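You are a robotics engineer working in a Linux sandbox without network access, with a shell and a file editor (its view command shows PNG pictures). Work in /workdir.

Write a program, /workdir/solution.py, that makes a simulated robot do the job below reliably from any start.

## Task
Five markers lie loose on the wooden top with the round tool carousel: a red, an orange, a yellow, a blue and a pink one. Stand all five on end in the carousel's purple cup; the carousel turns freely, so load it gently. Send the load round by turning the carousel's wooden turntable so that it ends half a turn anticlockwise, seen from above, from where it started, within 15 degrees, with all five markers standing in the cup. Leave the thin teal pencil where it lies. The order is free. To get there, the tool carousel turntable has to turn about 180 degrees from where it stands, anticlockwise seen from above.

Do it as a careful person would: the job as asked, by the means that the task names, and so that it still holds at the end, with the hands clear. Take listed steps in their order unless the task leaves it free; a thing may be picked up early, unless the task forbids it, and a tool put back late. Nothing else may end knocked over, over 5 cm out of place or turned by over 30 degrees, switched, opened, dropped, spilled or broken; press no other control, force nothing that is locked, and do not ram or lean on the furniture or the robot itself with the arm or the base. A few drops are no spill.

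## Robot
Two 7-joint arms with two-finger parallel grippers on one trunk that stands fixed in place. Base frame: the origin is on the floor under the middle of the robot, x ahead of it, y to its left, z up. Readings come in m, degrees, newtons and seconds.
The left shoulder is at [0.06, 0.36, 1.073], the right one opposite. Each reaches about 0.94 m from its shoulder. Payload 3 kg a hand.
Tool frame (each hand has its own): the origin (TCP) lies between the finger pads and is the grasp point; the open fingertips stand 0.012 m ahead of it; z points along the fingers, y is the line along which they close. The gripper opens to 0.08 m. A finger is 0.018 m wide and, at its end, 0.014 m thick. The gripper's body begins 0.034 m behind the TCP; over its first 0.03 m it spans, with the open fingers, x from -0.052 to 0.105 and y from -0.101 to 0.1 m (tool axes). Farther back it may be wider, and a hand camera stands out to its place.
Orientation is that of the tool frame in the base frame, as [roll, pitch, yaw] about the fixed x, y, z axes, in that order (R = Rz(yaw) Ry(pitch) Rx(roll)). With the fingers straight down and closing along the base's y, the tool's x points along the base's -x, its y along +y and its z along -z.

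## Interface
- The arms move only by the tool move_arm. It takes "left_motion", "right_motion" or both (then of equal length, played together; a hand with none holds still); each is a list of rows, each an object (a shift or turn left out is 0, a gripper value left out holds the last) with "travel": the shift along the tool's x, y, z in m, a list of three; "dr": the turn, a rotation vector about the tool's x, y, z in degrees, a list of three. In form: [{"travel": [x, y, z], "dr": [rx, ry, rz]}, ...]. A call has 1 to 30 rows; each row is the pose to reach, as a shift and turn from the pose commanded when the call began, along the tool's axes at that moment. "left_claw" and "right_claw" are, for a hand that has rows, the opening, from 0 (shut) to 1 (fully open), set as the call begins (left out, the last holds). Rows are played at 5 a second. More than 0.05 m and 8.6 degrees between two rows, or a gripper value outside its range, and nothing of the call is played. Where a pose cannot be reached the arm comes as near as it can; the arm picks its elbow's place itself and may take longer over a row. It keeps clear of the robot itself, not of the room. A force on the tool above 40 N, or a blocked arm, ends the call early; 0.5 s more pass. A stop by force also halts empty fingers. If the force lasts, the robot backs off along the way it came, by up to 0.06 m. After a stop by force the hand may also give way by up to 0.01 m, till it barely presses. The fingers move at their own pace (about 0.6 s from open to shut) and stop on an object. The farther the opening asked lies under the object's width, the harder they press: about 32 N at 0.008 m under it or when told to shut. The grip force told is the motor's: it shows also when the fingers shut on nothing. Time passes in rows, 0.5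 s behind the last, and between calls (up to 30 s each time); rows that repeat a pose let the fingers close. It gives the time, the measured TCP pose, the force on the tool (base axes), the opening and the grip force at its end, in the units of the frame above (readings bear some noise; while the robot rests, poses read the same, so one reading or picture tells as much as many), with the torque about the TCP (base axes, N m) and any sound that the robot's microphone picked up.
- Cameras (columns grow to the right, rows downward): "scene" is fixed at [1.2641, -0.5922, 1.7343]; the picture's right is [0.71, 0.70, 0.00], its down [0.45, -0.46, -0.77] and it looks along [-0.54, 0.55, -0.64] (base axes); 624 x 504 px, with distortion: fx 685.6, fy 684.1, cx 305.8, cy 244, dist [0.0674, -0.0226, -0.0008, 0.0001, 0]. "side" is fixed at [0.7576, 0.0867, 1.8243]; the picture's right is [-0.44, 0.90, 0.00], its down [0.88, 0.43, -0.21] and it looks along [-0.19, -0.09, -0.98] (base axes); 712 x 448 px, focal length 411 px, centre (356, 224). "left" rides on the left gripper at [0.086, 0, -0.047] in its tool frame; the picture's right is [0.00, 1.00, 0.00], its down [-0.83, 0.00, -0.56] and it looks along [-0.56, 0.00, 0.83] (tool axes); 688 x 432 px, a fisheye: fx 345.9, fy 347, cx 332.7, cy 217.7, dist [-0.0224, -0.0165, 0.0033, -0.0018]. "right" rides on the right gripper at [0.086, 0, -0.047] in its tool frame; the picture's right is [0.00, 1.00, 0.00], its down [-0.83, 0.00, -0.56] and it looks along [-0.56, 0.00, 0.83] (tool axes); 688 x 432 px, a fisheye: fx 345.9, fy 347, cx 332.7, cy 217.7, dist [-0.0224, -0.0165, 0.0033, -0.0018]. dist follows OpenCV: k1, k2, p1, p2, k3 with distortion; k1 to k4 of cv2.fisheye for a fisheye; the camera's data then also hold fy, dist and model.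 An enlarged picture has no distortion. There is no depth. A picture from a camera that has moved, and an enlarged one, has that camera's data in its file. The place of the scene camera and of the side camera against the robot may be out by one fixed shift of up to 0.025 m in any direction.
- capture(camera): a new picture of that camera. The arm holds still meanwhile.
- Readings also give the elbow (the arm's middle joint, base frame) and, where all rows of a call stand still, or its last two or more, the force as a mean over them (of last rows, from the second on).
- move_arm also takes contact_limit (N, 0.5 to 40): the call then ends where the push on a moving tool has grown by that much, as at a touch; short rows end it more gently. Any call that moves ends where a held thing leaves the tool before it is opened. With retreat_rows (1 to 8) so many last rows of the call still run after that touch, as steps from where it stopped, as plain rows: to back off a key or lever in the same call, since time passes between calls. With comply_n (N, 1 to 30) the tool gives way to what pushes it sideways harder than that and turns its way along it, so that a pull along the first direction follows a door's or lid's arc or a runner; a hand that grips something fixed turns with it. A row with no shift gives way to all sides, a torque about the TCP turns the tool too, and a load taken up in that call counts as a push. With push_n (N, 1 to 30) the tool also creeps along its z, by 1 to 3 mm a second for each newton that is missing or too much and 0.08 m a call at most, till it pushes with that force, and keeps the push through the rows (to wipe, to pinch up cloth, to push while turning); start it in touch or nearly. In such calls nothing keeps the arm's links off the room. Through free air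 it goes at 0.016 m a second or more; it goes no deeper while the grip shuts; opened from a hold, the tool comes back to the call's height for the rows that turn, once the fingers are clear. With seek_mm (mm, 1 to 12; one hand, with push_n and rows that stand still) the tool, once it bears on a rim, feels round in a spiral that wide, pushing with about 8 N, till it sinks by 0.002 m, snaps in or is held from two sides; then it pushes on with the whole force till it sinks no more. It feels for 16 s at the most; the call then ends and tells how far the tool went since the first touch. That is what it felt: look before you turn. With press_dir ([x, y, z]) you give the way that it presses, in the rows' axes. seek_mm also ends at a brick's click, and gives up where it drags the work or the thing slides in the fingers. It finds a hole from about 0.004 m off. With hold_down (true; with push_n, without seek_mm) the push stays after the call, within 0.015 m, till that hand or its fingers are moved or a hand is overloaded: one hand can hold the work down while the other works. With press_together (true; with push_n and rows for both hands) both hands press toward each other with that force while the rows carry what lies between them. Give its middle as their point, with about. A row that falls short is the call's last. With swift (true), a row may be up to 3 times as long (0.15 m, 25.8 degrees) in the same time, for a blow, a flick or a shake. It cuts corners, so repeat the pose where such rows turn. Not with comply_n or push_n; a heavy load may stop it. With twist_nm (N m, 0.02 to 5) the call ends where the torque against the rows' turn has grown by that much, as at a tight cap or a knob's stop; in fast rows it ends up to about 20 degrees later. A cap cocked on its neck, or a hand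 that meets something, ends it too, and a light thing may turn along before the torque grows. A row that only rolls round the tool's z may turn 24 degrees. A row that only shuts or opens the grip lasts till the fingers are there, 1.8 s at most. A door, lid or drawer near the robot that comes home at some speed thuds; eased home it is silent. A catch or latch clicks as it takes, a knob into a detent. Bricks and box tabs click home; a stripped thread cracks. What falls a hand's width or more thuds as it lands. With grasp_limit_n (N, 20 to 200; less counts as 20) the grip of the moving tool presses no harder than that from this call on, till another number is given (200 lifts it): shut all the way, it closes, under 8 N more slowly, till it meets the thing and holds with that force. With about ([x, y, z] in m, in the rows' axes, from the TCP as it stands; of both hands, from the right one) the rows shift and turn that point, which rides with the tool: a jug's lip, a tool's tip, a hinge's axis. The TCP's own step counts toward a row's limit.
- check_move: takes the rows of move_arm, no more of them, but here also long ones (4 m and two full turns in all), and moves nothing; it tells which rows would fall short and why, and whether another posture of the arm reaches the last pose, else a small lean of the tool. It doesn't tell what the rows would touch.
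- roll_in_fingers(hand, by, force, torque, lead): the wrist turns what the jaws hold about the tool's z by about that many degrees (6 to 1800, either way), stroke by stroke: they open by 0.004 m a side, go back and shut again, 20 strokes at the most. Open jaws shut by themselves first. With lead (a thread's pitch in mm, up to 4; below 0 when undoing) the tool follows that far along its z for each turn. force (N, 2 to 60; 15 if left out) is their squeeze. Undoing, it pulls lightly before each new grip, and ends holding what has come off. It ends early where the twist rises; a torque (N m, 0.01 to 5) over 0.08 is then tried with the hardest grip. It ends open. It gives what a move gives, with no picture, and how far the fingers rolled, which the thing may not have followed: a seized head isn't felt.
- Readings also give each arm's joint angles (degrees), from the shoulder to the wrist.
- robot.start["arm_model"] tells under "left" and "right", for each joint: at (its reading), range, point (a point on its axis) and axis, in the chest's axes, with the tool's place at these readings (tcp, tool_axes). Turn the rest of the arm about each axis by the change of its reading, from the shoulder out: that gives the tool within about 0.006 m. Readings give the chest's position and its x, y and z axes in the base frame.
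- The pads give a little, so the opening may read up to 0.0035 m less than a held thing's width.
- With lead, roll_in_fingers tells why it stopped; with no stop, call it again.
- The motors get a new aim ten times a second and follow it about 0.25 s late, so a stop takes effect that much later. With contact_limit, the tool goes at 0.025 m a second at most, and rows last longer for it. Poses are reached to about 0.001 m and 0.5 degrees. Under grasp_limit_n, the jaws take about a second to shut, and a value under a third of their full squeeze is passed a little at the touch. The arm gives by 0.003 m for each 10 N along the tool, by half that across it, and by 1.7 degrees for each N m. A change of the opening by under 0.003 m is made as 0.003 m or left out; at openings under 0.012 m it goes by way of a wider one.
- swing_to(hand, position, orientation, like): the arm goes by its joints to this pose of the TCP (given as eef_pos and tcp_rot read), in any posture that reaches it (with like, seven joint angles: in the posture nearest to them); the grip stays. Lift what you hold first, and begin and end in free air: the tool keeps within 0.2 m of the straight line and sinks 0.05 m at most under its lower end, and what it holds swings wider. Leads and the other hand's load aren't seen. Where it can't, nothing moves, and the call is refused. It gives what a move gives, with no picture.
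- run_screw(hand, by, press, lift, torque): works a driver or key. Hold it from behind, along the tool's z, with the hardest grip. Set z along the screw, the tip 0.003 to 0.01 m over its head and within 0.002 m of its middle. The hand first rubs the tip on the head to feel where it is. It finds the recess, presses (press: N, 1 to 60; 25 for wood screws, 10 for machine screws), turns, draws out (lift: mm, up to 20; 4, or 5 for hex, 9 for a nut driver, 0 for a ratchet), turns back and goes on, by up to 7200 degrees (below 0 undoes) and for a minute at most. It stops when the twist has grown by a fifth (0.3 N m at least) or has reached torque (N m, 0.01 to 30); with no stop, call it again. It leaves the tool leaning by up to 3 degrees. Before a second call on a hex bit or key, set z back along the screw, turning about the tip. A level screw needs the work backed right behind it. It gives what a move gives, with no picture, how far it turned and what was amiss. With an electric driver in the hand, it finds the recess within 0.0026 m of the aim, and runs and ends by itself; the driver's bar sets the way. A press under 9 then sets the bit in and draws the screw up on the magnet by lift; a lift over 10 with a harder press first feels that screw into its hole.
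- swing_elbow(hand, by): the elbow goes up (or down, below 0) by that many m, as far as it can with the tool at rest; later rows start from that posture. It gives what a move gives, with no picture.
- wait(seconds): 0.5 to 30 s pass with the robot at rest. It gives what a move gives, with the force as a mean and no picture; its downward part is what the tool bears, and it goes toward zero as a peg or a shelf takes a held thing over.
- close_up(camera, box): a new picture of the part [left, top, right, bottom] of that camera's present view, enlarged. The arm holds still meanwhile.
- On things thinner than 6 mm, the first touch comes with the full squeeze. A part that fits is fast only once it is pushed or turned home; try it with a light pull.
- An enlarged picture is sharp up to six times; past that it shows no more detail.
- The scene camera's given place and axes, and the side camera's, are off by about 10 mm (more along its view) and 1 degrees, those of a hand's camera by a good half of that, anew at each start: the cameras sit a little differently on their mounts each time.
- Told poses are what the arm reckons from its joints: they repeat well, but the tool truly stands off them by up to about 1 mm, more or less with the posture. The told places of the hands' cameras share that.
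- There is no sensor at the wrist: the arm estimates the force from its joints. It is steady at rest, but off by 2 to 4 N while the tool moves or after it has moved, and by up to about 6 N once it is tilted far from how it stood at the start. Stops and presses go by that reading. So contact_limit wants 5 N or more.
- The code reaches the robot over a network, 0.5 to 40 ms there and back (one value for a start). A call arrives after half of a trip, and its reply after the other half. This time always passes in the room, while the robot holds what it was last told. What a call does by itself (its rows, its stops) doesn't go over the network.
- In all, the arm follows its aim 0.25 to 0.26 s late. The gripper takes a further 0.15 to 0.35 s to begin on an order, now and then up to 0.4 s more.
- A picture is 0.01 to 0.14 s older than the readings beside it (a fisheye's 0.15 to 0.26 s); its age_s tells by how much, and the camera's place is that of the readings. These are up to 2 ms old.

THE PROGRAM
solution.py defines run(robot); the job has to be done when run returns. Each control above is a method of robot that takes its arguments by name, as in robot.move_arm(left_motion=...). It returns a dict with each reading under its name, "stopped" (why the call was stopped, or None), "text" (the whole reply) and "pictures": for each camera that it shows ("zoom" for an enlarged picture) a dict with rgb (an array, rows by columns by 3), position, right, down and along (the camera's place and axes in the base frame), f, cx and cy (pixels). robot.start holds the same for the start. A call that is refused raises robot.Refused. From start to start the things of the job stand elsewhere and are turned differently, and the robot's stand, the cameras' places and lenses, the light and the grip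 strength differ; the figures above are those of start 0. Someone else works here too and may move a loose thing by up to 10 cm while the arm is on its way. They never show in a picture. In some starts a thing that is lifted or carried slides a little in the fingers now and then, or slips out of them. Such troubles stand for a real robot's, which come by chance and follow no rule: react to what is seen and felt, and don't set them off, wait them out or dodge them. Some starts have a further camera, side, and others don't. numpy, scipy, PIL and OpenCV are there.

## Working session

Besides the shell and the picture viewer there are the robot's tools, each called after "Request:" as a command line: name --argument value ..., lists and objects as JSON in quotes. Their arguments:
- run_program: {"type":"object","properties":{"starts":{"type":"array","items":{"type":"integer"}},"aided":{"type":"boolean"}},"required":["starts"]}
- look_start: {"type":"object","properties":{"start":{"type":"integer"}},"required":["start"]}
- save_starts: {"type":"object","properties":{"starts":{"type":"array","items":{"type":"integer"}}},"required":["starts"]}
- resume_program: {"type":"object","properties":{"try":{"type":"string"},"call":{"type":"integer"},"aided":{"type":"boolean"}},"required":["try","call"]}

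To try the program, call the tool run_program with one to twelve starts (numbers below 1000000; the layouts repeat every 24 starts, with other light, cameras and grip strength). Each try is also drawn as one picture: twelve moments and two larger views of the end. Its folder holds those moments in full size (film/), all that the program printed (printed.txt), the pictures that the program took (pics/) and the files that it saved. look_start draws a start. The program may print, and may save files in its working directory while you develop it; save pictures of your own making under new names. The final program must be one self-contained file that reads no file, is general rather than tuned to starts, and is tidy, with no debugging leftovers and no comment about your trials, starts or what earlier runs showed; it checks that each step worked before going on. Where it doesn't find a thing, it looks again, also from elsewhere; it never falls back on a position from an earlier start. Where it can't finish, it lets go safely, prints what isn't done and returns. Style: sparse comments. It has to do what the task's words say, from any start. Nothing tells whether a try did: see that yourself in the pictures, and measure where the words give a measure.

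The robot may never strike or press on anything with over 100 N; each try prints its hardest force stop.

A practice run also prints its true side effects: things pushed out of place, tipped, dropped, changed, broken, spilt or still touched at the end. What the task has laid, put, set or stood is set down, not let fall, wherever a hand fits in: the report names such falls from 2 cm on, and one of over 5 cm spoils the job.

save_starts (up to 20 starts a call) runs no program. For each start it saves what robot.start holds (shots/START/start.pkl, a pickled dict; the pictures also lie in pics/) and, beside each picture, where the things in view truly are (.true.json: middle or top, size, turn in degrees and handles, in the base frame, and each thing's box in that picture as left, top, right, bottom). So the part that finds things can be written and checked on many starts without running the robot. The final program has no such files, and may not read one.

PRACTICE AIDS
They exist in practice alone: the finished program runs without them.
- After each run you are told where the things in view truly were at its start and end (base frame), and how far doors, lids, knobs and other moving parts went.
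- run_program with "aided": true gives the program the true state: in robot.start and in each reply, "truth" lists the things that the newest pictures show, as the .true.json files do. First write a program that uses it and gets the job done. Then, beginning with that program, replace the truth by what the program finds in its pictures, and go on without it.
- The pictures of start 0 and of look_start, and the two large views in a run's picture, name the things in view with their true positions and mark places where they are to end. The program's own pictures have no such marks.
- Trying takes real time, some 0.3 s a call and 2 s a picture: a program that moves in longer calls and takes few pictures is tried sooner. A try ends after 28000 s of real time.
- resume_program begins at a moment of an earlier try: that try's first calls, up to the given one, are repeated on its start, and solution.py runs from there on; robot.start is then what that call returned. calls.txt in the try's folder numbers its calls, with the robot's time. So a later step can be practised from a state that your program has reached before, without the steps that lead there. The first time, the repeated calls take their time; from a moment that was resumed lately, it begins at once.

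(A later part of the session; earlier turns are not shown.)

```bash
cd /workdir && cat src/c_plan.py
```

```text
from a_base import *  # DEV


Grasp = namedtuple("Grasp", "arm rot pos way drawn opening held q_above cost")
Placing = namedtuple("Placing", "rot pos way rod q_above cost")
Move = namedtuple("Move", "colour grasp direct cost")
ANY_REACH = (0.069, 0.045, 0.093, 0.03, 0.11, 0.015, 0.123)
HOVER = 0.07
RELEASED, KNOB_OPENING = 0.021, 0.05
BEST_HOLD = Rod(np.array([0.0333, 0.0, 0.0446]), unit(np.array([1.0, 0.0, 1.0])))


def cost_of(option):
    return option.cost


def rod_spheres(name, rod):
    inset, radius = (-0.008, PENCIL_RADIUS + 0.001) if name == "pencil" else (0.003, RADIUS)
    return beads(*ends(rod, inset), radius, 0.008)


def rods_spheres(rods):
    points = np.linspace(*ends(rods, 0.004), 12, axis=1)
    return np.concatenate([points, np.full(points.shape[:2] + (1,), RADIUS)], 2)


def frames_round(axis, roll):
    """Frames whose first column is the axis; at roll 0 their third column points most nearly up."""
    axis = np.broadcast_to(axis, (len(roll), 3))
    side = unit(np.cross(UP, axis) + [1e-9, 0, 0])
    normal = np.cos(roll)[:, None] * np.cross(axis, side) + np.sin(roll)[:, None] * side
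    return np.stack([axis, np.cross(normal, axis), normal], -1)


class Room:
    """What one arm has to keep clear of: the wooden top, spheres round the things, and the rest of the robot."""

    def __init__(self, level, spheres, body):
        self.level, self.spheres, self.body = level, spheres, body

    def arm_gap(self, arm, q):
        links = arm.spheres(q)
        hand = links[:, :1]
        clutter = np.clip(size((links - hand)[..., :2]) - 0.15, 0, 0.1)  # room for low things that were not looked at
        floor = (links[:, 1:, 2] - links[:, 1:, 3] - clutter[:, 1:]).min(1) - self.level
        return np.min([sphere_gap(links[:, 1:], self.spheres), sphere_gap(links, self.body), floor], 0)

    def gap(self, arm, q, opening, held=None):
        rot, pos = arm.forward(q)[:2]
        gaps = [self.arm_gap(arm, q), hand_gap(rot, pos, opening, self.spheres),
                hand_floor(rot, pos, opening) - self.level]
        if held is not None:
            load = rods_spheres(Rod(pos + rot @ held.centre, rot @ held.axis))
            gaps += [sphere_gap(load, self.spheres), load[..., 2].min(1) - RADIUS - self.level]
        return np.min(gaps, 0)

    def slide_gap(self, rot, pos, way, opening):
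        """Least gap of the hand as it slides from each pose along way."""
        gap = hand_gap(rot, pos, opening, self.spheres)
        for share in (0.12, 0.25, 0.45, 0.7, 1.0):
            free = gap > 0
            gap[free] = np.minimum(gap[free], hand_gap(rot[free], (pos + share * way)[free], opening, self.spheres))
        return gap

    def postures(self, arm, rot, pos, way):
        """Postures at pos + way from which the hand can slide to pos, and their cost."""
        best, least = np.zeros((len(pos), 7)), np.full(len(pos), np.inf)
        if not len(pos):
            return best, least
        way = np.broadcast_to(way, pos.shape)
        easy, strain = arm.reach(rot, pos)
        todo = np.nonzero(np.isfinite(strain))[0]
        for swing in (0.0, 0.35, -0.35):
            if not len(todo):
                break
            q, good = arm.solve(rot[todo], pos[todo], easy[todo], 9 if swing else 0, swing=swing)
            above, fine = arm.solve(rot[todo], (pos + way)[todo], q)
            gap = np.minimum(self.arm_gap(arm, q), self.arm_gap(arm, above))
            stretch = np.maximum(0, np.radians(48) - np.minimum(q, above)[:, 3])
            cost = np.maximum(arm.strain(q)[0], arm.strain(above)[0]) + 40 * np.maximum(0, 0.03 - gap) + 3 * stretch
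            better = good & fine & (gap > 0.005) & (np.abs(above - q).max(1) < 0.7) & (cost < least[todo])
            best[todo[better]], least[todo[better]] = above[better], cost[better]
            todo = todo[gap < 0.025]
        return best, least

    def route(self, arm, start, goal, opening, held=None):
        """Postures to swing through from start to goal, or None."""
        (rot0, rot1), (pos0, pos1) = arm.forward(np.array([start, goal]))[:2]
        margin = min(0.02, 0.7 * self.gap(arm, np.array([start, goal]), opening, held).min())
        inward = unit((arm.shoulder - (pos0 + pos1) / 2) * [1, 1, 0])
        rng = np.random.default_rng(0)

        def clear(path):
            for a, b in zip(path, path[1:]):
                q = np.linspace(a, b, 4 + int(np.abs(b - a).max() / 0.05))
                pos = arm.forward(q)[1]
                stray = size(pos - np.linspace(pos[0], pos[-1], len(q))).max()
                if stray > (0.15 if held is None else 0.05) or pos[:, 2].min() < min(pos[0, 2], pos[-1, 2]) - 0.035:
                    return False
                if self.gap(arm, q, opening, held).min() < margin:
                    return False
            return True

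        if clear([start, goal]):
            return [goal]
        detours = [UP * lift + inward * back for lift, back in
                   ((0, 0), (0.04, 0), (0.08, 0), (0.14, 0), (0.06, 0.08), (0.22, 0), (0.14, 0.1), (0.25, 0.2))]
        detours += list(rng.normal(0, 0.1, (25, 3)) + UP * 0.12)
        for detour, shares in itertools.product(detours, ([0.5], [0.25, 0.75], [0.05, 0.35, 0.65, 0.95])):
            share = np.array(shares)[:, None]
            q = start + share * (goal - start)
            q, good = arm.solve(arm.forward(q)[0], pos0 + share * (pos1 - pos0) + detour, q, 10)
            if clear([start, *q, goal]):
                return [*q, goal]
        return None


def hand_frames(frame, side, tilt):
    """Tool frames that lean by tilt toward the marker's foot; on side 1 the camera is over the foot."""
    cos, sin = np.cos(tilt)[:, None], np.sin(tilt)[:, None]
    x = side[:, None] * (cos * frame[..., 0] + sin * frame[..., 2])
    z = sin * frame[..., 0] - cos * frame[..., 2]
    return np.stack([x, np.cross(z, x), z], -1)


def find_grasps(room, arm, rod, reaches, for_cup=True, swivel=0, drag=False):
    """Ways to take a marker, best first.

    reaches are distances of the grip from the marker's upper end. With a swivel, the closing fingers
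    first turn the marker on the top by that many degrees; with drag, the open hand turns it about its foot.
    """
    upright = abs(rod.axis[2]) > 0.25
    tilts = [54, 45, 36, 27, 18, 9, 0] if for_cup else [0, 6, 12, 18, 26, 35, 45, 54, 62]
    rolls = range(-180, 180, 20) if upright else [0]
    end, reach, side, tilt, roll, skew = grid(
        [1, -1], reaches, [1, -1], *map(np.radians, (tilts, rolls, sorted({-swivel, swivel}))))
    lever = (LENGTH - 0.01 - reach) * drag
    pivot = rod.centre + (end * (reach + lever - LENGTH / 2))[:, None] * rod.axis
    base = 1.2 * np.abs(np.pi / 4 - tilt) if for_cup else 0.4 * tilt
    base = base + (20 if for_cup else 5) * np.abs(reach - reaches[0])
    touch = np.abs(np.tan(skew)) * (RADIUS + FINGER_HALF * np.abs(np.sin(skew)))
    base[np.minimum(reach, LENGTH - reach) < touch + 0.008] = np.inf  # a skewed finger would miss the marker
    for share in (0.4, 0.7, 1.0):
        down = end[:, None] * (turn(UP * share * skew[:, None]) @ rod.axis)
        centre = pivot + down * (LENGTH / 2 - reach - lever)[:, None]
        if swivel:
            base[sphere_gap(rods_spheres(Rod(centre, down)), room.spheres) < 0.004] = np.inf
    grip, drawn = pivot - lever[:, None] * down, 0.75 * lever[:, None] * (end[:, None] * rod.axis - down)
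    frame = frames_round(down, roll)
    rot, normal = hand_frames(frame, side, tilt), frame[..., 2]
    way = np.tile(UP * (0.11 if upright else HOVER), (len(rot), 1))
    pad = FINGER_TIP * np.cos(tilt) + FINGER_HALF * np.sin(tilt)
    raised = np.maximum(0.002, (room.level + 0.0008 - hand_floor(rot, grip, 0.03)) / normal[:, 2].clip(0.3))
    pos = grip + normal * raised[:, None]
    near = size(pos - 0.21 * rot[..., 2] - arm.shoulder) < 0.81
    keep = np.nonzero((pad - raised > 0.003) & (rot[:, 2, 2] < -0.2) & near & np.isfinite(base))[0]
    openings = np.array([0.08 if drag else 0.032 + 0.0008 * swivel] if swivel else [0.032, 0.022])
    slides = [(pos, way)] + [(pos - drawn, way), (pos, -drawn)] * drag
    gaps = np.min([[room.slide_gap(rot[keep], p[keep], w[keep], opening) for opening in openings] for p, w in slides], 0)
    costs = base[keep] + 120 * np.maximum(0, 0.007 - gaps) + np.where(gaps > 0.002, 0, np.inf)
    costs[1:] += 0.35
    order = np.argsort(costs.min(0))[:min(240, np.isfinite(costs.min(0)).sum())]
    keep, cost, opening = keep[order], costs.min(0)[order], openings[costs.argmin(0)[order]]
    for p, _ in slides[:2]:
        above, effort = room.postures(arm, rot[keep], p[keep], way[keep])
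        cost += 0.5 * effort
    return sorted((Grasp(arm, rot[i], pos[i], way[i], drawn[i], o,
                         Rod((centre[i] - pos[i]) @ rot[i], down[i] @ rot[i]), q, c)
                   for i, o, q, c in zip(keep, opening, above, cost) if np.isfinite(c)), key=cost_of)


def lying_poses(held, centres, axes):
    """Hand poses that have the held marker level at these places."""
    side = unit(np.cross([0, 0, -1], held.axis))
    rot = frames_round(axes, np.zeros(len(axes))) @ np.stack([held.axis, side, np.cross(held.axis, side)])
    return rot, centres - rot @ held.centre


def lying_costs(room, arm, held, centres, axes):
    rot, pos = lying_poses(held, centres, axes)
    way = np.tile(UP * HOVER, (len(pos), 1))
    gap = room.slide_gap(rot, pos, way, 0.032)
    keep = np.nonzero((gap > 0.004) & (size(pos - 0.21 * rot[..., 2] - arm.shoulder) < 0.81))[0]
    above, cost = np.zeros((len(pos), 7)), np.full(len(pos), np.inf)
    above[keep], cost[keep] = room.postures(arm, rot[keep], pos[keep], way[keep])
    return above, cost + 80 * np.maximum(0, 0.012 - gap)


def depth_inside(outline, points):
    hull = cv2.convexHull(outline.astype(np.float32))
    return np.array([cv2.pointPolygonTest(hull, tuple(point[:2]), True) for point in points])


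def find_spots(room, arm, outline):
    """Free places inside the outline from which this arm takes a marker well for the cup."""
    x, y, bearing = grid(*[np.arange(lo, hi, 0.025) for lo, hi in zip(outline.min(0), outline.max(0))],
                         np.radians(np.arange(0, 360, 20)))
    spots = Rod(np.c_[x, y, np.full(len(x), room.level + LYING)], heading(bearing))
    inside = np.minimum(*(depth_inside(outline, end) for end in ends(spots)))
    spots = Rod(*(a[inside > 0] for a in spots))
    gap = sphere_gap(rods_spheres(spots), room.spheres)
    spots = Rod(*(a[gap > 0.015] for a in spots))
    cost = lying_costs(room, arm, BEST_HOLD, *spots)[1] + 30 * np.maximum(0, 0.03 - inside[inside > 0][gap > 0.015])
    order = np.argsort(cost)[:np.isfinite(cost).sum()]
    return np.c_[spots.centre, spots.axis, cost][order]


def find_layings(room, arm, held, spots, origin):
    """Hand poses that lay the held marker down at one of the spots, best first."""
    spots = spots[np.argsort(spots[:, 6])[:500]]
    centres, axes, cost = np.tile(spots[:, :3], (2, 1)), np.vstack([spots[:, 3:6], -spots[:, 3:6]]), np.tile(spots[:, 6], 2)
    above, effort = lying_costs(room, arm, held, centres, axes)
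    rot, pos = lying_poses(held, centres, axes)
    cost = cost + 0.5 * effort + 1.5 * size(centres - origin.centre) + 0.1 * (1 - axes @ origin.axis)
    return [Placing(rot[i], pos[i], UP * HOVER, Rod(centres[i], axes[i]), above[i], cost[i])
            for i in np.argsort(cost)[:min(12, np.isfinite(cost).sum())]]


def find_slots(carousel, standing, open_side):
    """Places for one more marker in the cup: foot, axis (foot to top), way out and cost.

    The five lean outward as a regular star, and the side that a hand gets at easily is filled last.
    """
    out, aside, bearing = grid([0.0145, 0.012, 0.008, 0.003, -0.004, -0.011, -0.018],
                               [0, -0.004, 0.004, -0.009, 0.009, -0.015, 0.015],
                               carousel.angle + np.radians(range(0, 360, 8)))
    foot = out[:, None] * heading(bearing) + aside[:, None] * heading(bearing + np.pi / 2)
    depth = CUP_RIM - CUP_FLOOR
    axis = unit(heading(bearing) * (CUP_INNER - RADIUS - 0.002) + UP * depth - foot)
    wall = CUP_INNER - RADIUS - size(foot)
    cost = 150 * np.maximum(0, 0.008 - wall) + 45 * np.abs(aside) + 25 * (0.0145 - out)
    cost += (0.9, 0.9, 0.7, 0.3, 0.0)[len(standing)] * (1 + heading(bearing) @ open_side)
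    foot = foot + carousel.cup() + UP * (CUP_FLOOR + 0.003)
    way = np.tile(UP * depth * 1.85, (len(foot), 1))
    gap = np.full(len(foot), 0.02)
    shaft = foot[:, None] + axis[:, None] * np.linspace(0.003, LENGTH - 0.003, 18)[:, None]
    for rod in standing:
        for share in np.linspace(0, 0.9, 14):
            gap = np.minimum(gap, rod_distance(shaft + share * way[:, None], rod).min(1) - 2 * RADIUS)
        top = max(ends(rod), key=lambda end: end[2]) - carousel.cup()
        cost += 0.2 * (1 - np.cos(5 * (bearing - np.arctan2(top[1], top[0])))) * (4 - len(standing)) / len(standing)
    cost += 250 * np.maximum(0, 0.004 - gap)
    order = np.argsort(cost)
    order = np.r_[order[:120], order[120:1000:5]]
    return foot[order], axis[order], way[order], cost[order]


def find_placings(room, arm, held, slots):
    """Hand poses that stand the held marker in a slot, best first."""
    slot, roll = grid(np.arange(len(slots[0])), np.radians(np.arange(0, 360, 15)))
    foot, axis, way, cost = (a[slot] for a in slots)
    side = unit(np.cross([0, 0, 1], held.axis))
    rot = frames_round(-axis, roll) @ np.stack([held.axis, side, np.cross(held.axis, side)])
    pos = foot - rot @ ends(held)[1]
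    wrist = size(pos - 0.21 * rot[:, :, 2] - arm.shoulder)
    cost = cost + 6 * np.maximum(0, wrist - 0.7) + 6 * np.maximum(0, 0.4 - wrist)
    order = np.argsort(np.where(wrist < 0.795, cost, np.inf))[:(wrist < 0.795).sum()]
    found = []
    for keep in np.array_split(order, len(order) // 500 + 1):
        if not len(keep) or (found and cost[keep[0]] > found[0].cost - 0.15):
            break
        gap = np.minimum(room.slide_gap(rot[keep], pos[keep], way[keep], RELEASED),
                         hand_gap(rot[keep], pos[keep] - 0.03 * rot[keep, :, 2], RELEASED, room.spheres))
        cost[keep] += np.where(gap > 0.001, 130 * np.maximum(0, 0.007 - gap), np.inf)
        keep = keep[np.argsort(cost[keep])][:(gap > 0.001).sum()]
        keep = np.r_[keep[:30], keep[30::6]]
        above, effort = room.postures(arm, rot[keep], pos[keep], way[keep])
        found += [Placing(rot[i], pos[i], way[i], Rod(foot[i] + axis[i] * LENGTH / 2, -axis[i]), q, c)
                  for i, q, c in zip(keep, above, cost[keep] + 0.7 * effort) if np.isfinite(c)]
        found.sort(key=cost_of)
    return found


def find_looks(room, arm, mount, target, offsets, opening, held=None):
    """Postures that have the hand's camera at target + offset, facing the target: postures, offsets, costs."""
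    index, roll = grid(np.arange(len(offsets)), np.radians(range(0, 360, 30)))
    rot = frames_round(-unit(offsets[index]), roll) @ mount[0].T
    pos = target + offsets[index] - rot @ mount[1]
    keep = np.nonzero((rot[:, 2, 2] < -0.25) & (size(pos - 0.21 * rot[..., 2] - arm.shoulder) < 0.79))[0]
    if not len(keep):
        return np.zeros((0, 7)), offsets[:0], np.zeros(0)
    q, strain = arm.reach(rot[keep], pos[keep])
    gap = room.gap(arm, q, opening, held)
    good = np.isfinite(strain) & (gap > 0.02)
    return q[good], offsets[index[keep[good]]], (strain + 20 * np.maximum(0, 0.04 - gap))[good]


def dome(distances, elevations):
    distance, elevation, bearing = grid(distances, np.radians(elevations), np.radians(range(0, 360, 30)))
    return distance[:, None] * (heading(bearing) * np.cos(elevation)[:, None] + UP * np.sin(elevation)[:, None])


def find_stroke(world, arm, angle):
    """The best grip on the carousel's knob for turning it by the angle, and how far that grip gets."""
    room, carousel = world.room(arm), world.carousel
    tilt, bearing = grid(np.radians([0, 25, 45, 60, 72]), np.radians(range(0, 360, 8)))
    rot = hand_frames(frames_round(heading(bearing), 0 * tilt), np.ones_like(tilt), tilt)
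    pos = np.tile(carousel.base + UP * (KNOB_FOOT + KNOB_TOP) / 2, (len(tilt), 1))
    way = -0.06 * rot[..., 2]
    above, cost = room.postures(arm, rot, pos, way)
    q, going = arm.solve(rot, pos, above)
    going &= np.isfinite(cost) & (room.slide_gap(rot, pos, way, KNOB_OPENING) > 0.003)
    got = np.zeros(len(tilt))
    for done in np.linspace(0, angle, int(abs(angle) / 0.13) + 2)[1:]:
        after, good = arm.solve(turn(UP * done) @ rot, pos, q, 6)
        going &= good & (np.abs(after - q).max(1) < 0.4) & (after[:, 3] > np.radians(42)) & (arm.strain(after)[0] < 1.2)
        going &= world.turned(done).room(arm).arm_gap(arm, after) > 0.015
        q, got = after, np.where(going, done, got)
    cost = np.where(got != 0, 0.3 * cost + 0.3 * tilt + 3 * (1 - got / angle), np.inf)
    return [(Grasp(arm, rot[i], pos[i], way[i], 0.0, KNOB_OPENING, None, above[i], cost[i]), got[i])
            for i in np.argsort(cost)[:min(8, np.isfinite(cost).sum())]]


class World:
    """Where the things were last seen, and which move to make next."""

    def __init__(self, arms, posts, carousel, press):
        self.arms, self.posts, self.carousel, self.press = arms, posts, carousel, press
        self.rods, self.outline, self.failed, self.laid = {}, None, [], []

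    def mark_outline(self):
        """The wooden top is known to reach as far as the things on it."""
        points = [ring(self.carousel.base, DISC_RADIUS, 0, 8)[:, :3], *map(ends, self.rods.values())]
        self.outline = np.vstack(points + ([self.press.base] if self.press else []))[:, :2]

    def things(self, *without):
        return np.vstack([thing.spheres() for thing in (self.carousel, self.press) if thing]
                         + [rod_spheres(name, rod) for name, rod in self.rods.items() if name not in without])

    def room(self, arm, *without):
        other = next(a for a in self.arms if a is not arm)
        middle = (arm.shoulder + other.shoulder) / 2 - [0.1, 0, 0]
        body = np.vstack([other.spheres(self.posts[other][None])[0], beads(middle - 0.3 * UP, middle + 0.6 * UP, 0.09, 0.06),
                          beads(other.shoulder - 0.3 * UP, other.shoulder, 0.1, 0.06)])
        return Room(self.carousel.base[2], self.things(*without), body)

    def in_cup(self, colour):
        if colour not in self.rods:
            return False
        foot, top = sorted(ends(self.rods[colour]) - self.carousel.cup(), key=lambda end: end[2])
        return size(foot[:2]) < CUP_INNER and foot[2] < CUP_FLOOR + 0.035 and top[2] > CUP_RIM + 0.015

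    def lies(self, colour):
        return max(end[2] for end in ends(self.rods[colour])) < self.carousel.base[2] + LYING + 0.004

    def turn_by(self, angle):
        base, spin = self.carousel.base, turn(UP * angle)
        for colour in list(filter(self.in_cup, COLOURS)):
            self.rods[colour] = moved(self.rods[colour], spin, base - spin @ base)
        self.carousel = Carousel(base, self.carousel.angle + angle)

    def turned(self, angle):
        world = copy.copy(self)
        world.rods = dict(self.rods)
        world.turn_by(angle)
        return world

    def effort(self, angle):
        """How hard the empty cup would be to fill after a turn by the angle."""
        trial, total = self.turned(angle), 0.0
        trial.rods = {}
        for colour in COLOURS:
            slots = trial.slots()
            options = [p for arm in self.arms for p in find_placings(trial.room(arm), arm, BEST_HOLD, slots)]
            if not options:
                return np.inf
            best = min(options, key=cost_of)
            trial.rods[colour], total = best.rod, total + best.cost
        return total

    def slots(self):
        ways = [(arm.shoulder - self.carousel.cup()) * [1, 1, 0] for arm in self.arms]
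        open_side = unit(unit(min(ways, key=size)) + 0.6 * heading(self.carousel.angle))
        return find_slots(self.carousel, [self.rods[colour] for colour in COLOURS if self.in_cup(colour)], open_side)

    def grudge(self, option):
        return 0.8 * sum(size(option.q_above - q) < 0.25 for q in self.failed)

    def handicaps(self, slots):
        """For each arm, the cost of loading the cup with the best hold."""
        return {arm: min([p.cost for p in find_placings(self.room(arm), arm, BEST_HOLD, slots)] + [20.0])
                for arm in self.arms}

    def spots(self, colour, handicaps):
        least = min(handicaps.values())
        return np.vstack([find_spots(self.room(arm, colour), arm, self.outline) + np.eye(7)[6] * (cost - least)
                          for arm, cost in handicaps.items() if cost < least + 3])

    def awkward(self, colour):
        """Whether the marker would be hard to take once the cup is full."""
        load = ring(self.carousel.cup() + UP * (CUP_FLOOR + LENGTH - 0.008), CUP_INNER, 0.008, 12)
        rooms = {arm: self.room(arm, *COLOURS) for arm in self.arms}
        return not any(grasp.cost < 0.7 for arm, room in rooms.items() for grasp in find_grasps(
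            Room(room.level, np.vstack([room.spheres, load]), room.body), arm, self.rods[colour], ANY_REACH, False))

    def next_move(self, busy):
        loose = [colour for colour in COLOURS if colour in self.rods and not self.in_cup(colour)]
        urgent = [colour for colour in loose if self.laid.count(colour) < 2 and self.awkward(colour)]
        return urgent and self.best_move(urgent, busy) or self.best_move(loose, busy)

    def best_move(self, colours, busy):
        """The easiest way to get one of these markers to the cup, straight or by laying it anew, or None."""
        slots = self.slots()
        handicaps = self.handicaps(slots)
        least = min(handicaps.values())
        rooms = {(arm, colour): self.room(arm, colour) for arm in self.arms for colour in colours}

        def ranked(arms, *options):
            kinds = {}
            for arm, colour in itertools.product(arms, colours):
                for grasp in find_grasps(rooms[arm, colour], arm, self.rods[colour], *options):
                    if grasp.drawn.any() and depth_inside(self.outline, [grasp.pos]) < 0:
                        continue
                    lean = grasp.rot[:, 2] @ self.rods[colour].axis
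                    move = Move(colour, grasp, False, grasp.cost + self.grudge(grasp) + 0.2 * (arm is not busy))
                    kinds.setdefault((arm, colour, grasp.held.axis[0] > 0, int(lean / 0.4), lean > 0), []).append(move)
            return sorted((min(kind, key=cost_of) for kind in kinds.values()), key=cost_of)[:20]

        best, spots = Move(None, None, False, np.inf), {}
        for move in ranked([arm for arm in self.arms if handicaps[arm] < least + 3], [0.015, 0.025]):
            arm, held = move.grasp.arm, move.grasp.held
            if move.cost + handicaps[arm] - least < best.cost:
                for placing in find_placings(rooms[arm, move.colour], arm, held, slots)[:1]:
                    best = min(best, move._replace(direct=True, cost=move.cost + placing.cost - least), key=cost_of)
        for extra, *shove in ((1.0, 0), (1.8, 20), (2.3, 40), (2.6, 30, True), (3.0, 60), (3.2, 45, True), (3.6, 60, True)):
            for colour, grasp, _, cost in ranked(self.arms, ANY_REACH, False, *shove) if extra + 0.3 < best.cost else ():
                cost += extra + 1.5 * self.laid.count(colour)
                if cost + 0.3 < best.cost:
                    if colour not in spots:
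                        spots[colour] = self.spots(colour, handicaps)
                    origin = Rod(self.rods[colour].centre, grasp.rot @ grasp.held.axis)
                    for laying in find_layings(rooms[grasp.arm, colour], grasp.arm, grasp.held, spots[colour], origin)[:1]:
                        best = min(best, Move(colour, grasp, False, cost + 0.6 * laying.cost), key=cost_of)
        return best if best.colour else None
```

```bash
cd /workdir && cat src/d_hands.py
```

```text
from c_plan import *  # DEV
from b_find import *  # DEV


class Hands:
    """Moves the two arms and keeps the latest readings."""

    def __init__(self, robot):
        self.robot, self.state = robot, robot.start
        self.arms = [Arm(name, robot.start) for name in ("right", "left")]
        self.aims = {arm: self.pose(arm) for arm in self.arms}

    def read(self, arm, what):
        return self.state[f"{arm.name}_{what}"]

    def joints(self, arm):
        return np.radians(self.read(arm, "joint angles"))

    def width(self, arm):
        return self.read(arm, "gripper_width")

    def pose(self, arm):
        rot = Rotation.from_euler("xyz", self.read(arm, "tcp_rot"), degrees=True).as_matrix()
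        return rot, np.array(self.read(arm, "eef_pos"))

    def note(self, arm, reply, rot, pos):
        """Keeps the readings and tells whether the hand got to the pose."""
        self.state = reply
        now, tcp = self.pose(arm)
        there = not reply["stopped"] and size(tcp - pos) < 0.004 and size(turn_between(now, rot)) < 0.04
        if not there: say(f"   !! {arm.name[0]} t={reply['t']} stop={reply['stopped']} err={(1000 * (tcp - pos)).round(1)} {np.degrees(size(turn_between(now, rot))):.1f} F={self.read(arm, 'force')} w={self.width(arm)}")  # DEV
        self.aims[arm] = (rot, pos) if there else (now, tcp)
        return there

    def swing(self, arm, q):
        rot, pos = (a[0] for a in arm.forward(q[None])[:2])
        angles = Rotation.from_matrix(rot).as_euler("xyz", degrees=True)
        try:
            reply = self.robot.swing_to(hand=arm.name, position=pos.tolist(), orientation=angles.tolist(),
                                        like=np.degrees(q).tolist())
        except self.robot.Refused as error:  # DEV
            say("   !! refused", error, np.degrees(q).round(), self.read(arm, "joint angles"))  # DEV
            return False  # DEV
        except self.robot.Refused:
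            return False
        there = self.note(arm, reply, rot, pos)
        if np.abs(self.joints(arm) - q).max() > 0.3: say("   !! posture", np.degrees(self.joints(arm) - q).round())  # DEV
        return there

    def glide(self, arm, rot, pos, step=0.02, **options):
        """Moves the hand straight to a pose, easing in and out."""
        rot0, pos0 = self.aims[arm]
        travel, spin = (pos - pos0) @ rot0, np.degrees(turn_between(rot0, rot)) @ rot0
        count = int(min(29, max(size(travel) / step, size(spin) / 5))) + 1
        shares = (1 - np.cos(np.arange(1, count + 1) * np.pi / count)) / 2
        rows = [{"travel": (travel * s).tolist(), "dr": (spin * s).tolist()} for s in shares]
        return self.note(arm, self.robot.move_arm(**{f"{arm.name}_motion": rows}, **options), rot, pos)

    def shift(self, arm, way, **options):
        rot, pos = self.aims[arm]
        return self.glide(arm, rot, pos + way, **options)

    def lower(self, arm, rot, pos, cramped=False):
        """Brings the hand down to the pose, feeling for a touch; gives how far short it ends."""
        if cramped or self.glide(arm, rot, pos + UP * 0.016):
            if not self.glide(arm, rot, pos, step=0.01 if cramped else 0.002, contact_limit=8):
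                short = size(self.pose(arm)[1] - pos)
                self.shift(arm, UP * 0.0005)
                return short
        return size(self.pose(arm)[1] - pos)

    def grip(self, arm, opening, force=200):
        self.state = self.robot.move_arm(**{f"{arm.name}_motion": [{}] * 4, f"{arm.name}_claw": opening / 0.08},
                                         grasp_limit_n=force)
        if self.state["stopped"]: say("   !! grip", self.state["stopped"], self.width(arm))  # DEV
        return self.width(arm)

    def holds(self, arm):
        return 0.006 < self.width(arm) < 0.018


class Eyes:
    """Takes pictures."""

    def __init__(self, robot, hands):
        self.robot = robot
        pictures = robot.start["pictures"]
        self.cameras = {name: Camera(name, picture) for name, picture in pictures.items()}
        self.latest = {name: View(self.cameras[name], picture) for name, picture in pictures.items()}
        self.fixed = [name for name, camera in self.cameras.items() if not camera.on_hand]
        self.mounts = {}
        self.count = len(pictures)  # DEV
        for arm in hands.arms:
            (rot, pos), view = hands.pose(arm), self.latest[arm.name]
            self.mounts[arm] = rot.T @ view.axes[:, [2, 0, 1]], (view.eye - pos) @ rot

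    def look(self, name):
        if self.cameras[name].on_hand:
            time.sleep(0.3)  # its pictures lag behind the readings
        reply = self.robot.capture(camera=name)
        self.truth, self.count = reply.get("truth", []), self.count + 1  # DEV
        self.latest[name] = View(self.cameras[name], reply["pictures"][name])
        return self.latest[name]

    def zoom(self, names, target, radius):
        """Enlarged views round the target, from those of these cameras that have it in sight."""
        views = []
        for view in (self.latest[name] for name in names):
            pixel, half = view.project(target), view.picture["f"] * radius / size(view.eye - target)
            if view.inside(pixel, 5):
                box = np.clip([pixel - half, pixel + half], 0, view.cells.shape[::-1])
                reply = self.robot.close_up(camera=view.camera.name, box=box.astype(int).ravel().tolist())
                self.truth, self.count = reply.get("truth", []), self.count + 1  # DEV
                views.append(View(view.camera, reply["pictures"]["zoom"]))
        return views
```

```bash
cd /workdir && cat src/e_job.py; cat mk.sh dev/lg.sh dev/ed.py
```

```text
from d_hands import *  # DEV


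class Stuck(Exception):
    pass


class Job:
    def __init__(self, robot):
        self.hands = Hands(robot)
        self.eyes = Eyes(robot, self.hands)
        self.arms = self.hands.arms
        self.world, self.busy, self.goal = None, None, None

    def dev(self, what, *rods):  # DEV
        import pickle  # DEV
        text = ""  # DEV
        ms = [t for t in getattr(self.eyes, "truth", []) if t["name"] == "marker"]  # DEV
        for rod in rods if ms else ():  # DEV
            t = min(ms, key=lambda t: size(t["centre"] - rod.centre))  # DEV
            text += f" err {(1000 * (rod.centre - t['centre'])).round().astype(int).tolist()} lean {np.degrees(np.arccos(abs(rod.axis[2]))):.0f}"  # DEV
        say(f"[{self.hands.state['t']:.0f} {self.eyes.count}]", what, text)  # DEV
        self.log = getattr(self, "log", []) + [(self.hands.state["t"], what, self.world and dict(self.world.rods), self.world and tuple(self.world.carousel), {n: c.error for n, c in self.eyes.cameras.items()}, self.eyes.count, getattr(self.eyes, "truth", []))]  # DEV
        pickle.dump([(t, w, r and {k: tuple(v) for k, v in r.items()}, *c) for t, w, r, *c in self.log], open("log.pkl", "wb"))  # DEV

    # Moving about

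    def go(self, arm, q, colour=None, held=None):
        """Swings the arm to the posture by a clear way; the other arm first goes back to its post."""
        if self.busy not in (None, arm):
            self.park()
        self.busy = arm
        room = self.world.room(arm, *([colour] if held else []))
        path = room.route(arm, self.hands.joints(arm), q, self.hands.width(arm), held)
        if path is None: self.dev("!! no route")  # DEV
        return path is not None and all(self.hands.swing(arm, step) for step in path)

    def park(self):
        arm = self.busy
        if arm is None:
            return
        for _ in range(3):
            if self.go(arm, self.world.posts[arm]):
                self.busy = None
                self.eyes.look(arm.name)
                return
            self.hands.shift(arm, 0.06 * UP + 0.03 * unit(arm.shoulder - self.hands.pose(arm)[1]), contact_limit=10)
        raise Stuck(f"the {arm.name} arm finds no way back")

    def look_from(self, arm, target, offsets, liking=lambda q, offsets: 0.0):
        """A view of the target from one of the offsets, or None."""
        room = self.world.room(arm)
        q, offsets, cost = find_looks(room, arm, self.eyes.mounts[arm], target, offsets, self.hands.width(arm))
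        if len(q):
            for index in np.argsort(cost + 0.4 * size(q - self.hands.joints(arm)) - liking(q, offsets))[:3]:
                if self.go(arm, q[index]):
                    return self.eyes.look(arm.name)
        return None

    def nearest_arm(self, point):
        return min(self.arms, key=lambda arm: size(arm.shoulder - point))

    def onlookers(self):
        return self.eyes.fixed + [arm.name for arm in self.arms if arm is not self.busy]

    # Finding things

    def take_posts(self, target):
        """Raises both hands to the sides, with their cameras on the target."""
        posts = {}
        for arm in self.arms:
            eye = arm.shoulder + [0.32, 0.06 * np.sign(arm.shoulder[1]), 0.29]
            nothing = np.full((1, 4), -9.0)
            q, _, cost = find_looks(Room(0.0, nothing, nothing), arm, self.eyes.mounts[arm], target, (eye - target)[None], 0.08)
            for index in np.argsort(cost + 0.3 * size(q - self.hands.joints(arm)))[:3]:
                if self.hands.swing(arm, q[index]):
                    break
            posts[arm] = self.hands.joints(arm)
        return posts

    def survey(self):
        views = list(self.eyes.latest.values())
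        for arm in self.arms:
            self.hands.shift(arm, np.array([-0.06, 0, 0.1]))
        for target in ([0.64, 0, 0.88], [0.85, 0.3, 0.88], [0.85, -0.3, 0.88], [0.4, 0, 0.8]):
            posts = self.take_posts(np.array(target))
            views += [self.eyes.look(name) for name in self.eyes.cameras]
            carousel, sureness = spot_carousel(views)
            if sureness > 0.22:
                break
        else:
            raise Stuck("the carousel is not in sight")
        carousel = adjust(views, carousel, [0.045, 0.02, 0.008])
        self.world = World(self.arms, posts, carousel, find_press(views, carousel.base[2]))
        for arm in self.arms:
            views += self.calibration_views(arm)
        self.park()
        carousel = adjust(views, carousel, [0.012, 0.004, 0.002])
        self.world.carousel, self.world.press = carousel, find_press(views, carousel.base[2])
        self.goal = carousel.angle + np.pi
        say(carousel.base.round(4), self.world.press and self.world.press.base.round(3), round(sureness, 2), {n: (1000 * c.error[:3]).round(1).tolist() for n, c in self.eyes.cameras.items()})  # DEV
        views = views[len(self.eyes.cameras):] + self.eyes.zoom(self.eyes.fixed, carousel.base + 0.25 * heading(carousel.angle + np.pi / 2), 0.33)
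        for colour in (*COLOURS, "pencil"):
            self.search_top(colour, views)
        self.world.mark_outline()

    def calibration_views(self, arm):
        """Views of the carousel with the hand turned so differently that its camera's place shows."""
        taken, views = [self.hands.pose(arm)[0]], []

        def novelty(q, offsets):
            frames = np.concatenate([np.broadcast_to(taken, (len(q), len(taken), 3, 3)), arm.forward(q)[0][:, None]], 1)
            spread = frames - frames.mean(1, keepdims=True)
            info = np.einsum("nkji,nkjl->nil", spread, spread) + 0.05 * np.eye(3)
            nearest = size(frames[:, :-1] - frames[:, -1:]).sum(-1).min(1)
            return 0.8 * np.log(np.linalg.det(info)) + np.minimum(nearest, 1.2) - 3 * size(offsets)

        for distances in ([0.33], [0.27, 0.33], [0.22, 0.28]):
            view = self.look_from(arm, self.world.carousel.base + UP * 0.07, dome(distances, [42, 58, 74]), novelty)
            if view:
                taken.append(self.hands.pose(arm)[0])
                views.append(view)
        return views

    def search_top(self, colour, views):
        """Looks for the thing lying on the wooden top, where it may rest on another."""
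        world = self.world
        sight = Sighting(views, colour, world.carousel)
        guesses = sight.guesses(world.carousel.base, 0.62, [LYING])
        rod = guesses and sight.lying(guesses)
        if not rod or not sight.confirms(rod):
            self.dev(f"!! {colour} not on top {rod and rod.centre.round(3)} {rod and (100 * sight.shares(rod)).astype(int).tolist()}")  # DEV
            return False
        if colour != "pencil" and sphere_gap(rod_spheres(colour, rod)[None], world.things(colour))[0] < -0.003:
            rod = sight.free(rod)
        world.rods[colour] = rod
        self.dev(f"{colour} on top {rod.centre.round(3)} {sight.shares(rod).max(1).round(2)}", rod)  # DEV
        return True

    def follow(self, arm, wanted):
        """Checks the loose things that the hand's camera shows; a marker that is gone counts as lost."""
        world, view = self.world, self.eyes.look(arm.name)
        for colour, old in list(world.rods.items()):
            sight = Sighting([view], colour, world.carousel)
            if colour == wanted and not world.lies(colour):
                sight.views += self.eyes.zoom(self.onlookers(), old.centre, 0.13)
                same = new = sight.free(old)
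            elif world.lies(colour) and (colour == wanted or size(view.eye - old.centre) < 0.33
                                         and sight.shares(old).sum() > 0.4):
                same = sight.lying(old, 0.009)
                new = sight.lying(sight.guesses(old.centre, 0.2, [LYING], 0.003) or old)
            else:
                continue
            if sight.score(new) > sight.score(same) + 0.12 and sight.confirms(new):
                world.rods[colour] = new
                self.dev(f"!! {colour} moved {1000 * apart(new, old):.0f} {sight.score(new).round(2)} {sight.score(same).round(2)}", new)  # DEV
            elif sight.confirms(same):
                if colour == wanted:
                    slide = 0.5 * world.lies(colour) * (old.centre - same.centre) @ same.axis
                    world.rods[colour] = Rod(same.centre + slide * same.axis, same.axis)
            elif colour == wanted or colour != "pencil" and sight.shares(same)[1, 0] > 0.4:
                self.dev(f"!! {colour} gone {sight.shares(same).T.round(2)}")  # DEV
                del world.rods[colour]

    def check_angle(self, views):
        old = self.world.carousel
        new = follow_turn(views, old)
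        if new:
            self.world.turn_by(new.angle - old.angle)
        if not new or abs(new.angle - old.angle) > 0.02: self.dev(f"angle {new and np.degrees(new.angle - old.angle).round(1)}")  # DEV
        return new is not None

    def see_cup(self, views):
        """Finds the markers that stand in the purple cup."""
        world = self.world
        self.check_angle(views)
        self.dev(f"cup {len(views)}")  # DEV
        for colour in COLOURS:
            if colour not in world.rods or world.in_cup(colour):
                old = world.rods.get(colour)  # DEV
                sight = Sighting(views, colour, world.carousel)
                world.rods[colour] = sight.standing(world.carousel.cup())
                if (sight.tips(world.rods[colour]) > 0.35).sum() < 2:
                    self.dev(f"!! {colour} not in cup {(100 * sight.tips(world.rods[colour])).astype(int).tolist()}")  # DEV
                    del world.rods[colour]
                if old and (colour not in world.rods or apart(world.rods[colour], old) > 0.02): self.dev(f"  {colour} shifted {colour in world.rods and round(1000 * apart(world.rods[colour], old))}")  # DEV

    def check_cup(self, arm):
        middle = self.world.carousel.cup() + UP * 0.09
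        views = [self.eyes.look(arm.name)] if arm is self.busy else []
        view = self.look_from(arm, middle, dome([0.17, 0.21, 0.26], [60, 72, 84]),
                              lambda q, offsets: 4 * unit(offsets)[:, 2] - 5 * size(offsets))
        self.see_cup(views + ([view] if view else []) + self.eyes.zoom(self.onlookers(), middle, 0.15))

    def search(self, colour):
        """Looks for a lost marker, from ever more places."""
        self.park()
        world, base = self.world, self.world.carousel.base
        views = [self.eyes.look(name) for name in self.eyes.cameras]
        self.check_angle(views)
        if self.search_top(colour, views):
            return
        self.check_cup(self.nearest_arm(world.carousel.cup()))
        if colour in world.rods:
            return
        views = [self.eyes.latest[self.busy.name]] if self.busy else []
        self.park()
        views += self.eyes.zoom(self.onlookers(), base + UP * 0.06, 0.25)
        for bearing in np.radians([0, 90, 180, 270, 0]):
            if self.search_carousel(colour, views) or self.search_top(colour, views):
                return
            target = base + 0.17 * heading(bearing)
            view = self.look_from(self.nearest_arm(target), target, dome([0.35], [55, 70, 85]))
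            views += [view] if view else []

    def search_carousel(self, colour, views):
        """Looks for the marker in the other cups, and lying on the carousel or against it."""
        sight = Sighting(views, colour, self.world.carousel)
        guesses = sight.guesses(self.world.carousel.base, 0.22, np.arange(0.005, 0.175, 0.006), 0.005)
        rods = [sight.standing(self.world.carousel.cup(index)) for index in range(4)]
        rods += [sight.free(guesses)] if guesses else []
        rods = [rod for rod in rods if (sight.tips(rod) > 0.5).sum() > 1 and sight.confirms(rod)]
        if rods:
            self.world.rods[colour] = max(rods, key=sight.score)
            self.dev(f"!! {colour} elsewhere {(self.world.rods[colour].centre - self.world.carousel.base).round(3)} {[sight.score(r).round(2) for r in rods]}", self.world.rods[colour])  # DEV
        return bool(rods)

    # Handling markers

    def pick(self, colour, grasp):
        """Takes the marker and lifts it; gives the placing that would put it back, or None."""
        arm, hands, world = grasp.arm, self.hands, self.world
        planned = world.rods[colour]
        if not self.go(arm, grasp.q_above):
            world.failed.append(grasp.q_above)
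            return None
        hands.grip(arm, grasp.opening)
        self.follow(arm, colour)
        if colour not in world.rods or apart(world.rods[colour], planned) > 0.012:
            return None
        rod = like(world.rods[colour], planned)
        self.dev(f"hover {1000 * apart(rod, planned):.1f}", rod)  # DEV
        spin = turn(np.cross(planned.axis, rod.axis))
        rot, pos = spin @ grasp.rot, rod.centre + spin @ (grasp.pos - planned.centre) - grasp.drawn
        if world.room(arm, colour).slide_gap(rot[None], pos[None], grasp.way[None], grasp.opening)[0] < 0.001:
            self.dev("!! blocked")  # DEV
            return None
        home = None
        if hands.lower(arm, rot, pos, not world.lies(colour)) < 0.003:
            if grasp.drawn.any():
                hands.shift(arm, UP * 0.001)
                hands.shift(arm, grasp.drawn, step=0.005, contact_limit=10)
            hands.grip(arm, 0.0)
            self.dev(f"grip w={hands.width(arm)} F={hands.read(arm, 'force')} z={1000 * (hands.pose(arm)[1] - pos)[2]:.1f}")  # DEV
            if hands.holds(arm):
                home = hands.pose(arm)
            else:
                self.dev(f"!! missed w={hands.width(arm)}")  # DEV
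                hands.grip(arm, grasp.opening)
        hands.shift(arm, grasp.way)
        if home and hands.holds(arm):
            return Placing(*home, grasp.way, moved(grasp.held, *home), hands.joints(arm), 9.0)
        hands.grip(arm, grasp.opening)
        world.failed.append(grasp.q_above)
        self.follow(arm, colour)
        return None

    def check_hold(self, arm, colour, held):
        """Where the marker sits in the fingers now."""
        rot, pos = self.hands.pose(arm)
        expected = moved(held, rot, pos)
        views = [self.eyes.look(arm.name)] + self.eyes.zoom(self.onlookers(), expected.centre, 0.13)
        sight = Sighting(views, colour, self.world.carousel)
        rod = sight.held(rot, pos, held)
        self.dev(f"hold moved {1000 * apart(rod, expected):.1f} {(100 * sight.shares(rod)).astype(int).tolist()} w={self.hands.width(arm)}", expected, rod)  # DEV
        if not sight.confirms(rod) or apart(rod, expected) < 0.004:
            return held
        rod = moved(rod, rot.T, -pos @ rot)
        return Rod(rod.centre * [1, 0, 1], unit(rod.axis * [1, 0, 1]))

    def set_down(self, arm, colour, held, find):
        """Carries the marker to one of the placings that find(held) offers and lets it go there.

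        Gives the hold if the marker is still in the hand, else None.
        """
        hands, world, checked = self.hands, self.world, False
        for _ in range(7):
            options = find(held) if hands.holds(arm) else []
            if not options:
                break
            now = hands.joints(arm)
            placing = min(options, key=lambda p: p.cost + world.grudge(p) + (0.6 if checked else 0.08) * size(p.q_above - now))
            upright = abs(placing.rod.axis[2]) > 0.7
            self.dev(f"place {placing.cost:.1f} {(1000 * (placing.rod.centre - world.carousel.cup())).round()} of {len(options)}")  # DEV
            if not self.go(arm, placing.q_above, colour, held):
                world.failed += [placing.q_above] * hands.holds(arm)
                continue
            if not checked or size(placing.q_above - now) > 0.5:
                checked, before = True, held
                held = self.check_hold(arm, colour, held)
                if held is not before:
                    continue
            if hands.lower(arm, placing.rot, placing.pos, upright) < (0.013 if upright else 0.008):
                if not hands.holds(arm):
                    break
                hands.grip(arm, RELEASED)
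                world.rods[colour] = placing.rod
                if upright:
                    hands.shift(arm, -0.03 * placing.rot[:, 2], step=0.007)
                hands.shift(arm, UP * HOVER)
                return None
            if hands.holds(arm):
                hands.glide(arm, placing.rot, placing.pos + placing.way)
                world.failed.append(placing.q_above)
                checked = False
                if upright:
                    self.see_cup([self.eyes.look(arm.name)]
                                 + self.eyes.zoom(self.onlookers(), world.carousel.cup() + UP * 0.09, 0.15))
        if hands.holds(arm):
            return held
        self.dev("!! slipped")  # DEV
        hands.grip(arm, RELEASED)
        hands.shift(arm, UP * max(0.0, world.carousel.base[2] + 0.27 - hands.pose(arm)[1][2]), contact_limit=10)
        del world.rods[colour]
        return None

    def move_marker(self, move):
        colour, arm, world = move.colour, move.grasp.arm, self.world
        self.dev(f"== {colour} {arm.name} {'B' if move.grasp.held.axis[0] > 0 else 'A'}{np.degrees(np.arcsin(move.grasp.held.axis[2])):.0f} direct={move.direct} open={move.grasp.opening:.3f} drag={size(move.grasp.drawn):.2f} cost={move.cost:.1f}")  # DEV
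        home, held = self.pick(colour, move.grasp), move.grasp.held
        if home is None:
            return
        if move.direct:
            held = self.set_down(arm, colour, held, lambda hold: find_placings(world.room(arm, colour), arm, hold, world.slots()))
            if held is None:
                if world.in_cup(colour):
                    self.check_cup(arm)
                return
        spots = world.spots(colour, world.handicaps(world.slots()))
        world.laid.append(colour)
        if self.set_down(arm, colour, held, lambda hold: [home, *find_layings(world.room(arm, colour), arm, hold, spots, home.rod)]):
            raise Stuck(f"there is no place to put the {colour} marker down")
        if colour in world.rods:
            self.follow(arm, colour)

    def load(self):
        world, given_up = self.world, set()
        for _ in range(30):
            for colour in COLOURS:
                if colour not in world.rods and colour not in given_up:
                    self.search(colour)
                    if colour not in world.rods:
                        given_up.add(colour)
            move = None if all(map(world.in_cup, COLOURS)) else world.next_move(self.busy)
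            if move is None:
                return
            self.move_marker(move)

    # Turning

    def stroke(self, grasp, angle):
        arm, hands, world = grasp.arm, self.hands, self.world
        if not self.go(arm, grasp.q_above):
            return False
        hands.grip(arm, grasp.opening)
        if hands.glide(arm, grasp.rot, grasp.pos, contact_limit=8) and hands.grip(arm, 0.0, 20) > KNOB_RADIUS:
            done = 0.0
            for part in np.linspace(0, angle, int(abs(angle) / 1.7) + 2)[1:]:
                there = hands.glide(arm, turn(UP * part) @ grasp.rot, grasp.pos)
                done += wrap(turn_between(turn(UP * done) @ grasp.rot, hands.pose(arm)[0])[2])
                self.dev(f"turned {np.degrees(done):.1f} F={hands.read(arm, 'force')} w={hands.width(arm)}")  # DEV
                if not there:
                    break
            world.turn_by(done)
        hands.grip(arm, grasp.opening)
        hands.shift(arm, -0.06 * hands.pose(arm)[0][:, 2])
        return True

    def turn_to(self, goal, tolerance):
        world = self.world
        for _ in range(10):
            angle = goal - world.carousel.angle
            if abs(angle) < np.radians(tolerance):
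                return
            options = [(grasp.cost + world.grudge(grasp) + 0.2 * (arm is not self.busy), grasp, got) for arm in self.arms
                       for grasp, got in find_stroke(world, arm, angle)]
            if not options:
                return
            _, grasp, got = min(options, key=lambda option: option[0])
            self.dev(f"== stroke {grasp.arm.name} {np.degrees(got):.0f} of {np.degrees(angle):.0f} z={grasp.rot[:, 2].round(2)}")  # DEV
            before = world.carousel.angle
            if self.stroke(grasp, got):
                self.check_angle([self.eyes.look(grasp.arm.name)] + self.eyes.zoom(self.onlookers(), world.carousel.base + UP * 0.07, 0.16))
            if abs(world.carousel.angle - before) < 0.3 * abs(got):
                world.failed.append(grasp.q_above)

    def undone(self):
        if self.goal is None:
            return ["the markers are not in the cup and the carousel is not turned"]
        faults = [f"the {colour} marker does not stand in the cup" for colour in COLOURS if not self.world.in_cup(colour)]
        short = np.degrees(self.goal - self.world.carousel.angle)
        return faults + [f"the carousel is {short:.0f} degrees short of half a turn"] * int(abs(short) > 10)

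    def work(self):
        self.survey()
        if self.world.effort(0.0) > 5:  # part of the turn comes first where it brings the cup nearer
            angle = min(np.radians([0, 60, 80, 100, 130]), key=lambda angle: self.world.effort(angle) + 0.5 * angle)
            self.turn_to(self.world.carousel.angle + angle, 15)
        for _ in range(2):
            self.load()
            self.turn_to(self.goal, 5)
            self.check_cup(self.busy or self.arms[0])
            if not self.undone():
                break
        self.park()


def run(robot):
    job = Job(robot)
    try:
        job.work()
    except Stuck as trouble:
        print(f"Stopped: {trouble}")
    print("Not done: " + "; ".join(job.undone()) if job.undone() else "Done.")
#!/bin/sh
cd /workdir && python3 build.py a_base b_view b_find c_plan d_hands e_job "$@" && python3 -c "import ast;ast.parse(open('solution.py').read())" && wc -l solution.py
#!/bin/sh
sed -e 's/stop=stopped[^:]*: /stop=/' -e 's/; the commanded.*err=/ err=/' -e 's/ lean 90//g' /workdir/runs/$1/dev.txt | cut -c1-200
def sub(p,*pairs):
    p='/workdir/src/'+p+'.py'
    s=open(p).read()
    for a,b in zip(pairs[::2],pairs[1::2]):
        assert s.count(a)==1,(p,a,s.count(a))
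        s=s.replace(a,b)
    open(p,'w').write(s)
def between(p,a,b,new):
    p='/workdir/src/'+p+'.py'
    s=open(p).read()
    assert s.count(a)==1,(p,a,s.count(a))
    i=s.index(a); j=s.index(b,i+len(a)) if b else len(s)
    open(p,'w').write(s[:i]+new+s[j:])
```

```bash
cd /workdir && ./mk.sh && cat build.py
```

```text
1635 solution.py
import sys,re
dev='--final' not in sys.argv
parts=[a for a in sys.argv[1:] if not a.startswith('--')]
out=[]
for p in parts:
    for l in open(f'/workdir/src/{p}.py'):
        if re.match(r'from [a-z]_\w+ import \*',l): continue
        if '# DEV' in l and not dev: continue
        out.append(l)
    out.append('\n\n')
s=re.sub(r'\n{4,}','\n\n\n',''.join(out)).rstrip()+'\n'
open('/workdir/solution.py','w').write(s)
```

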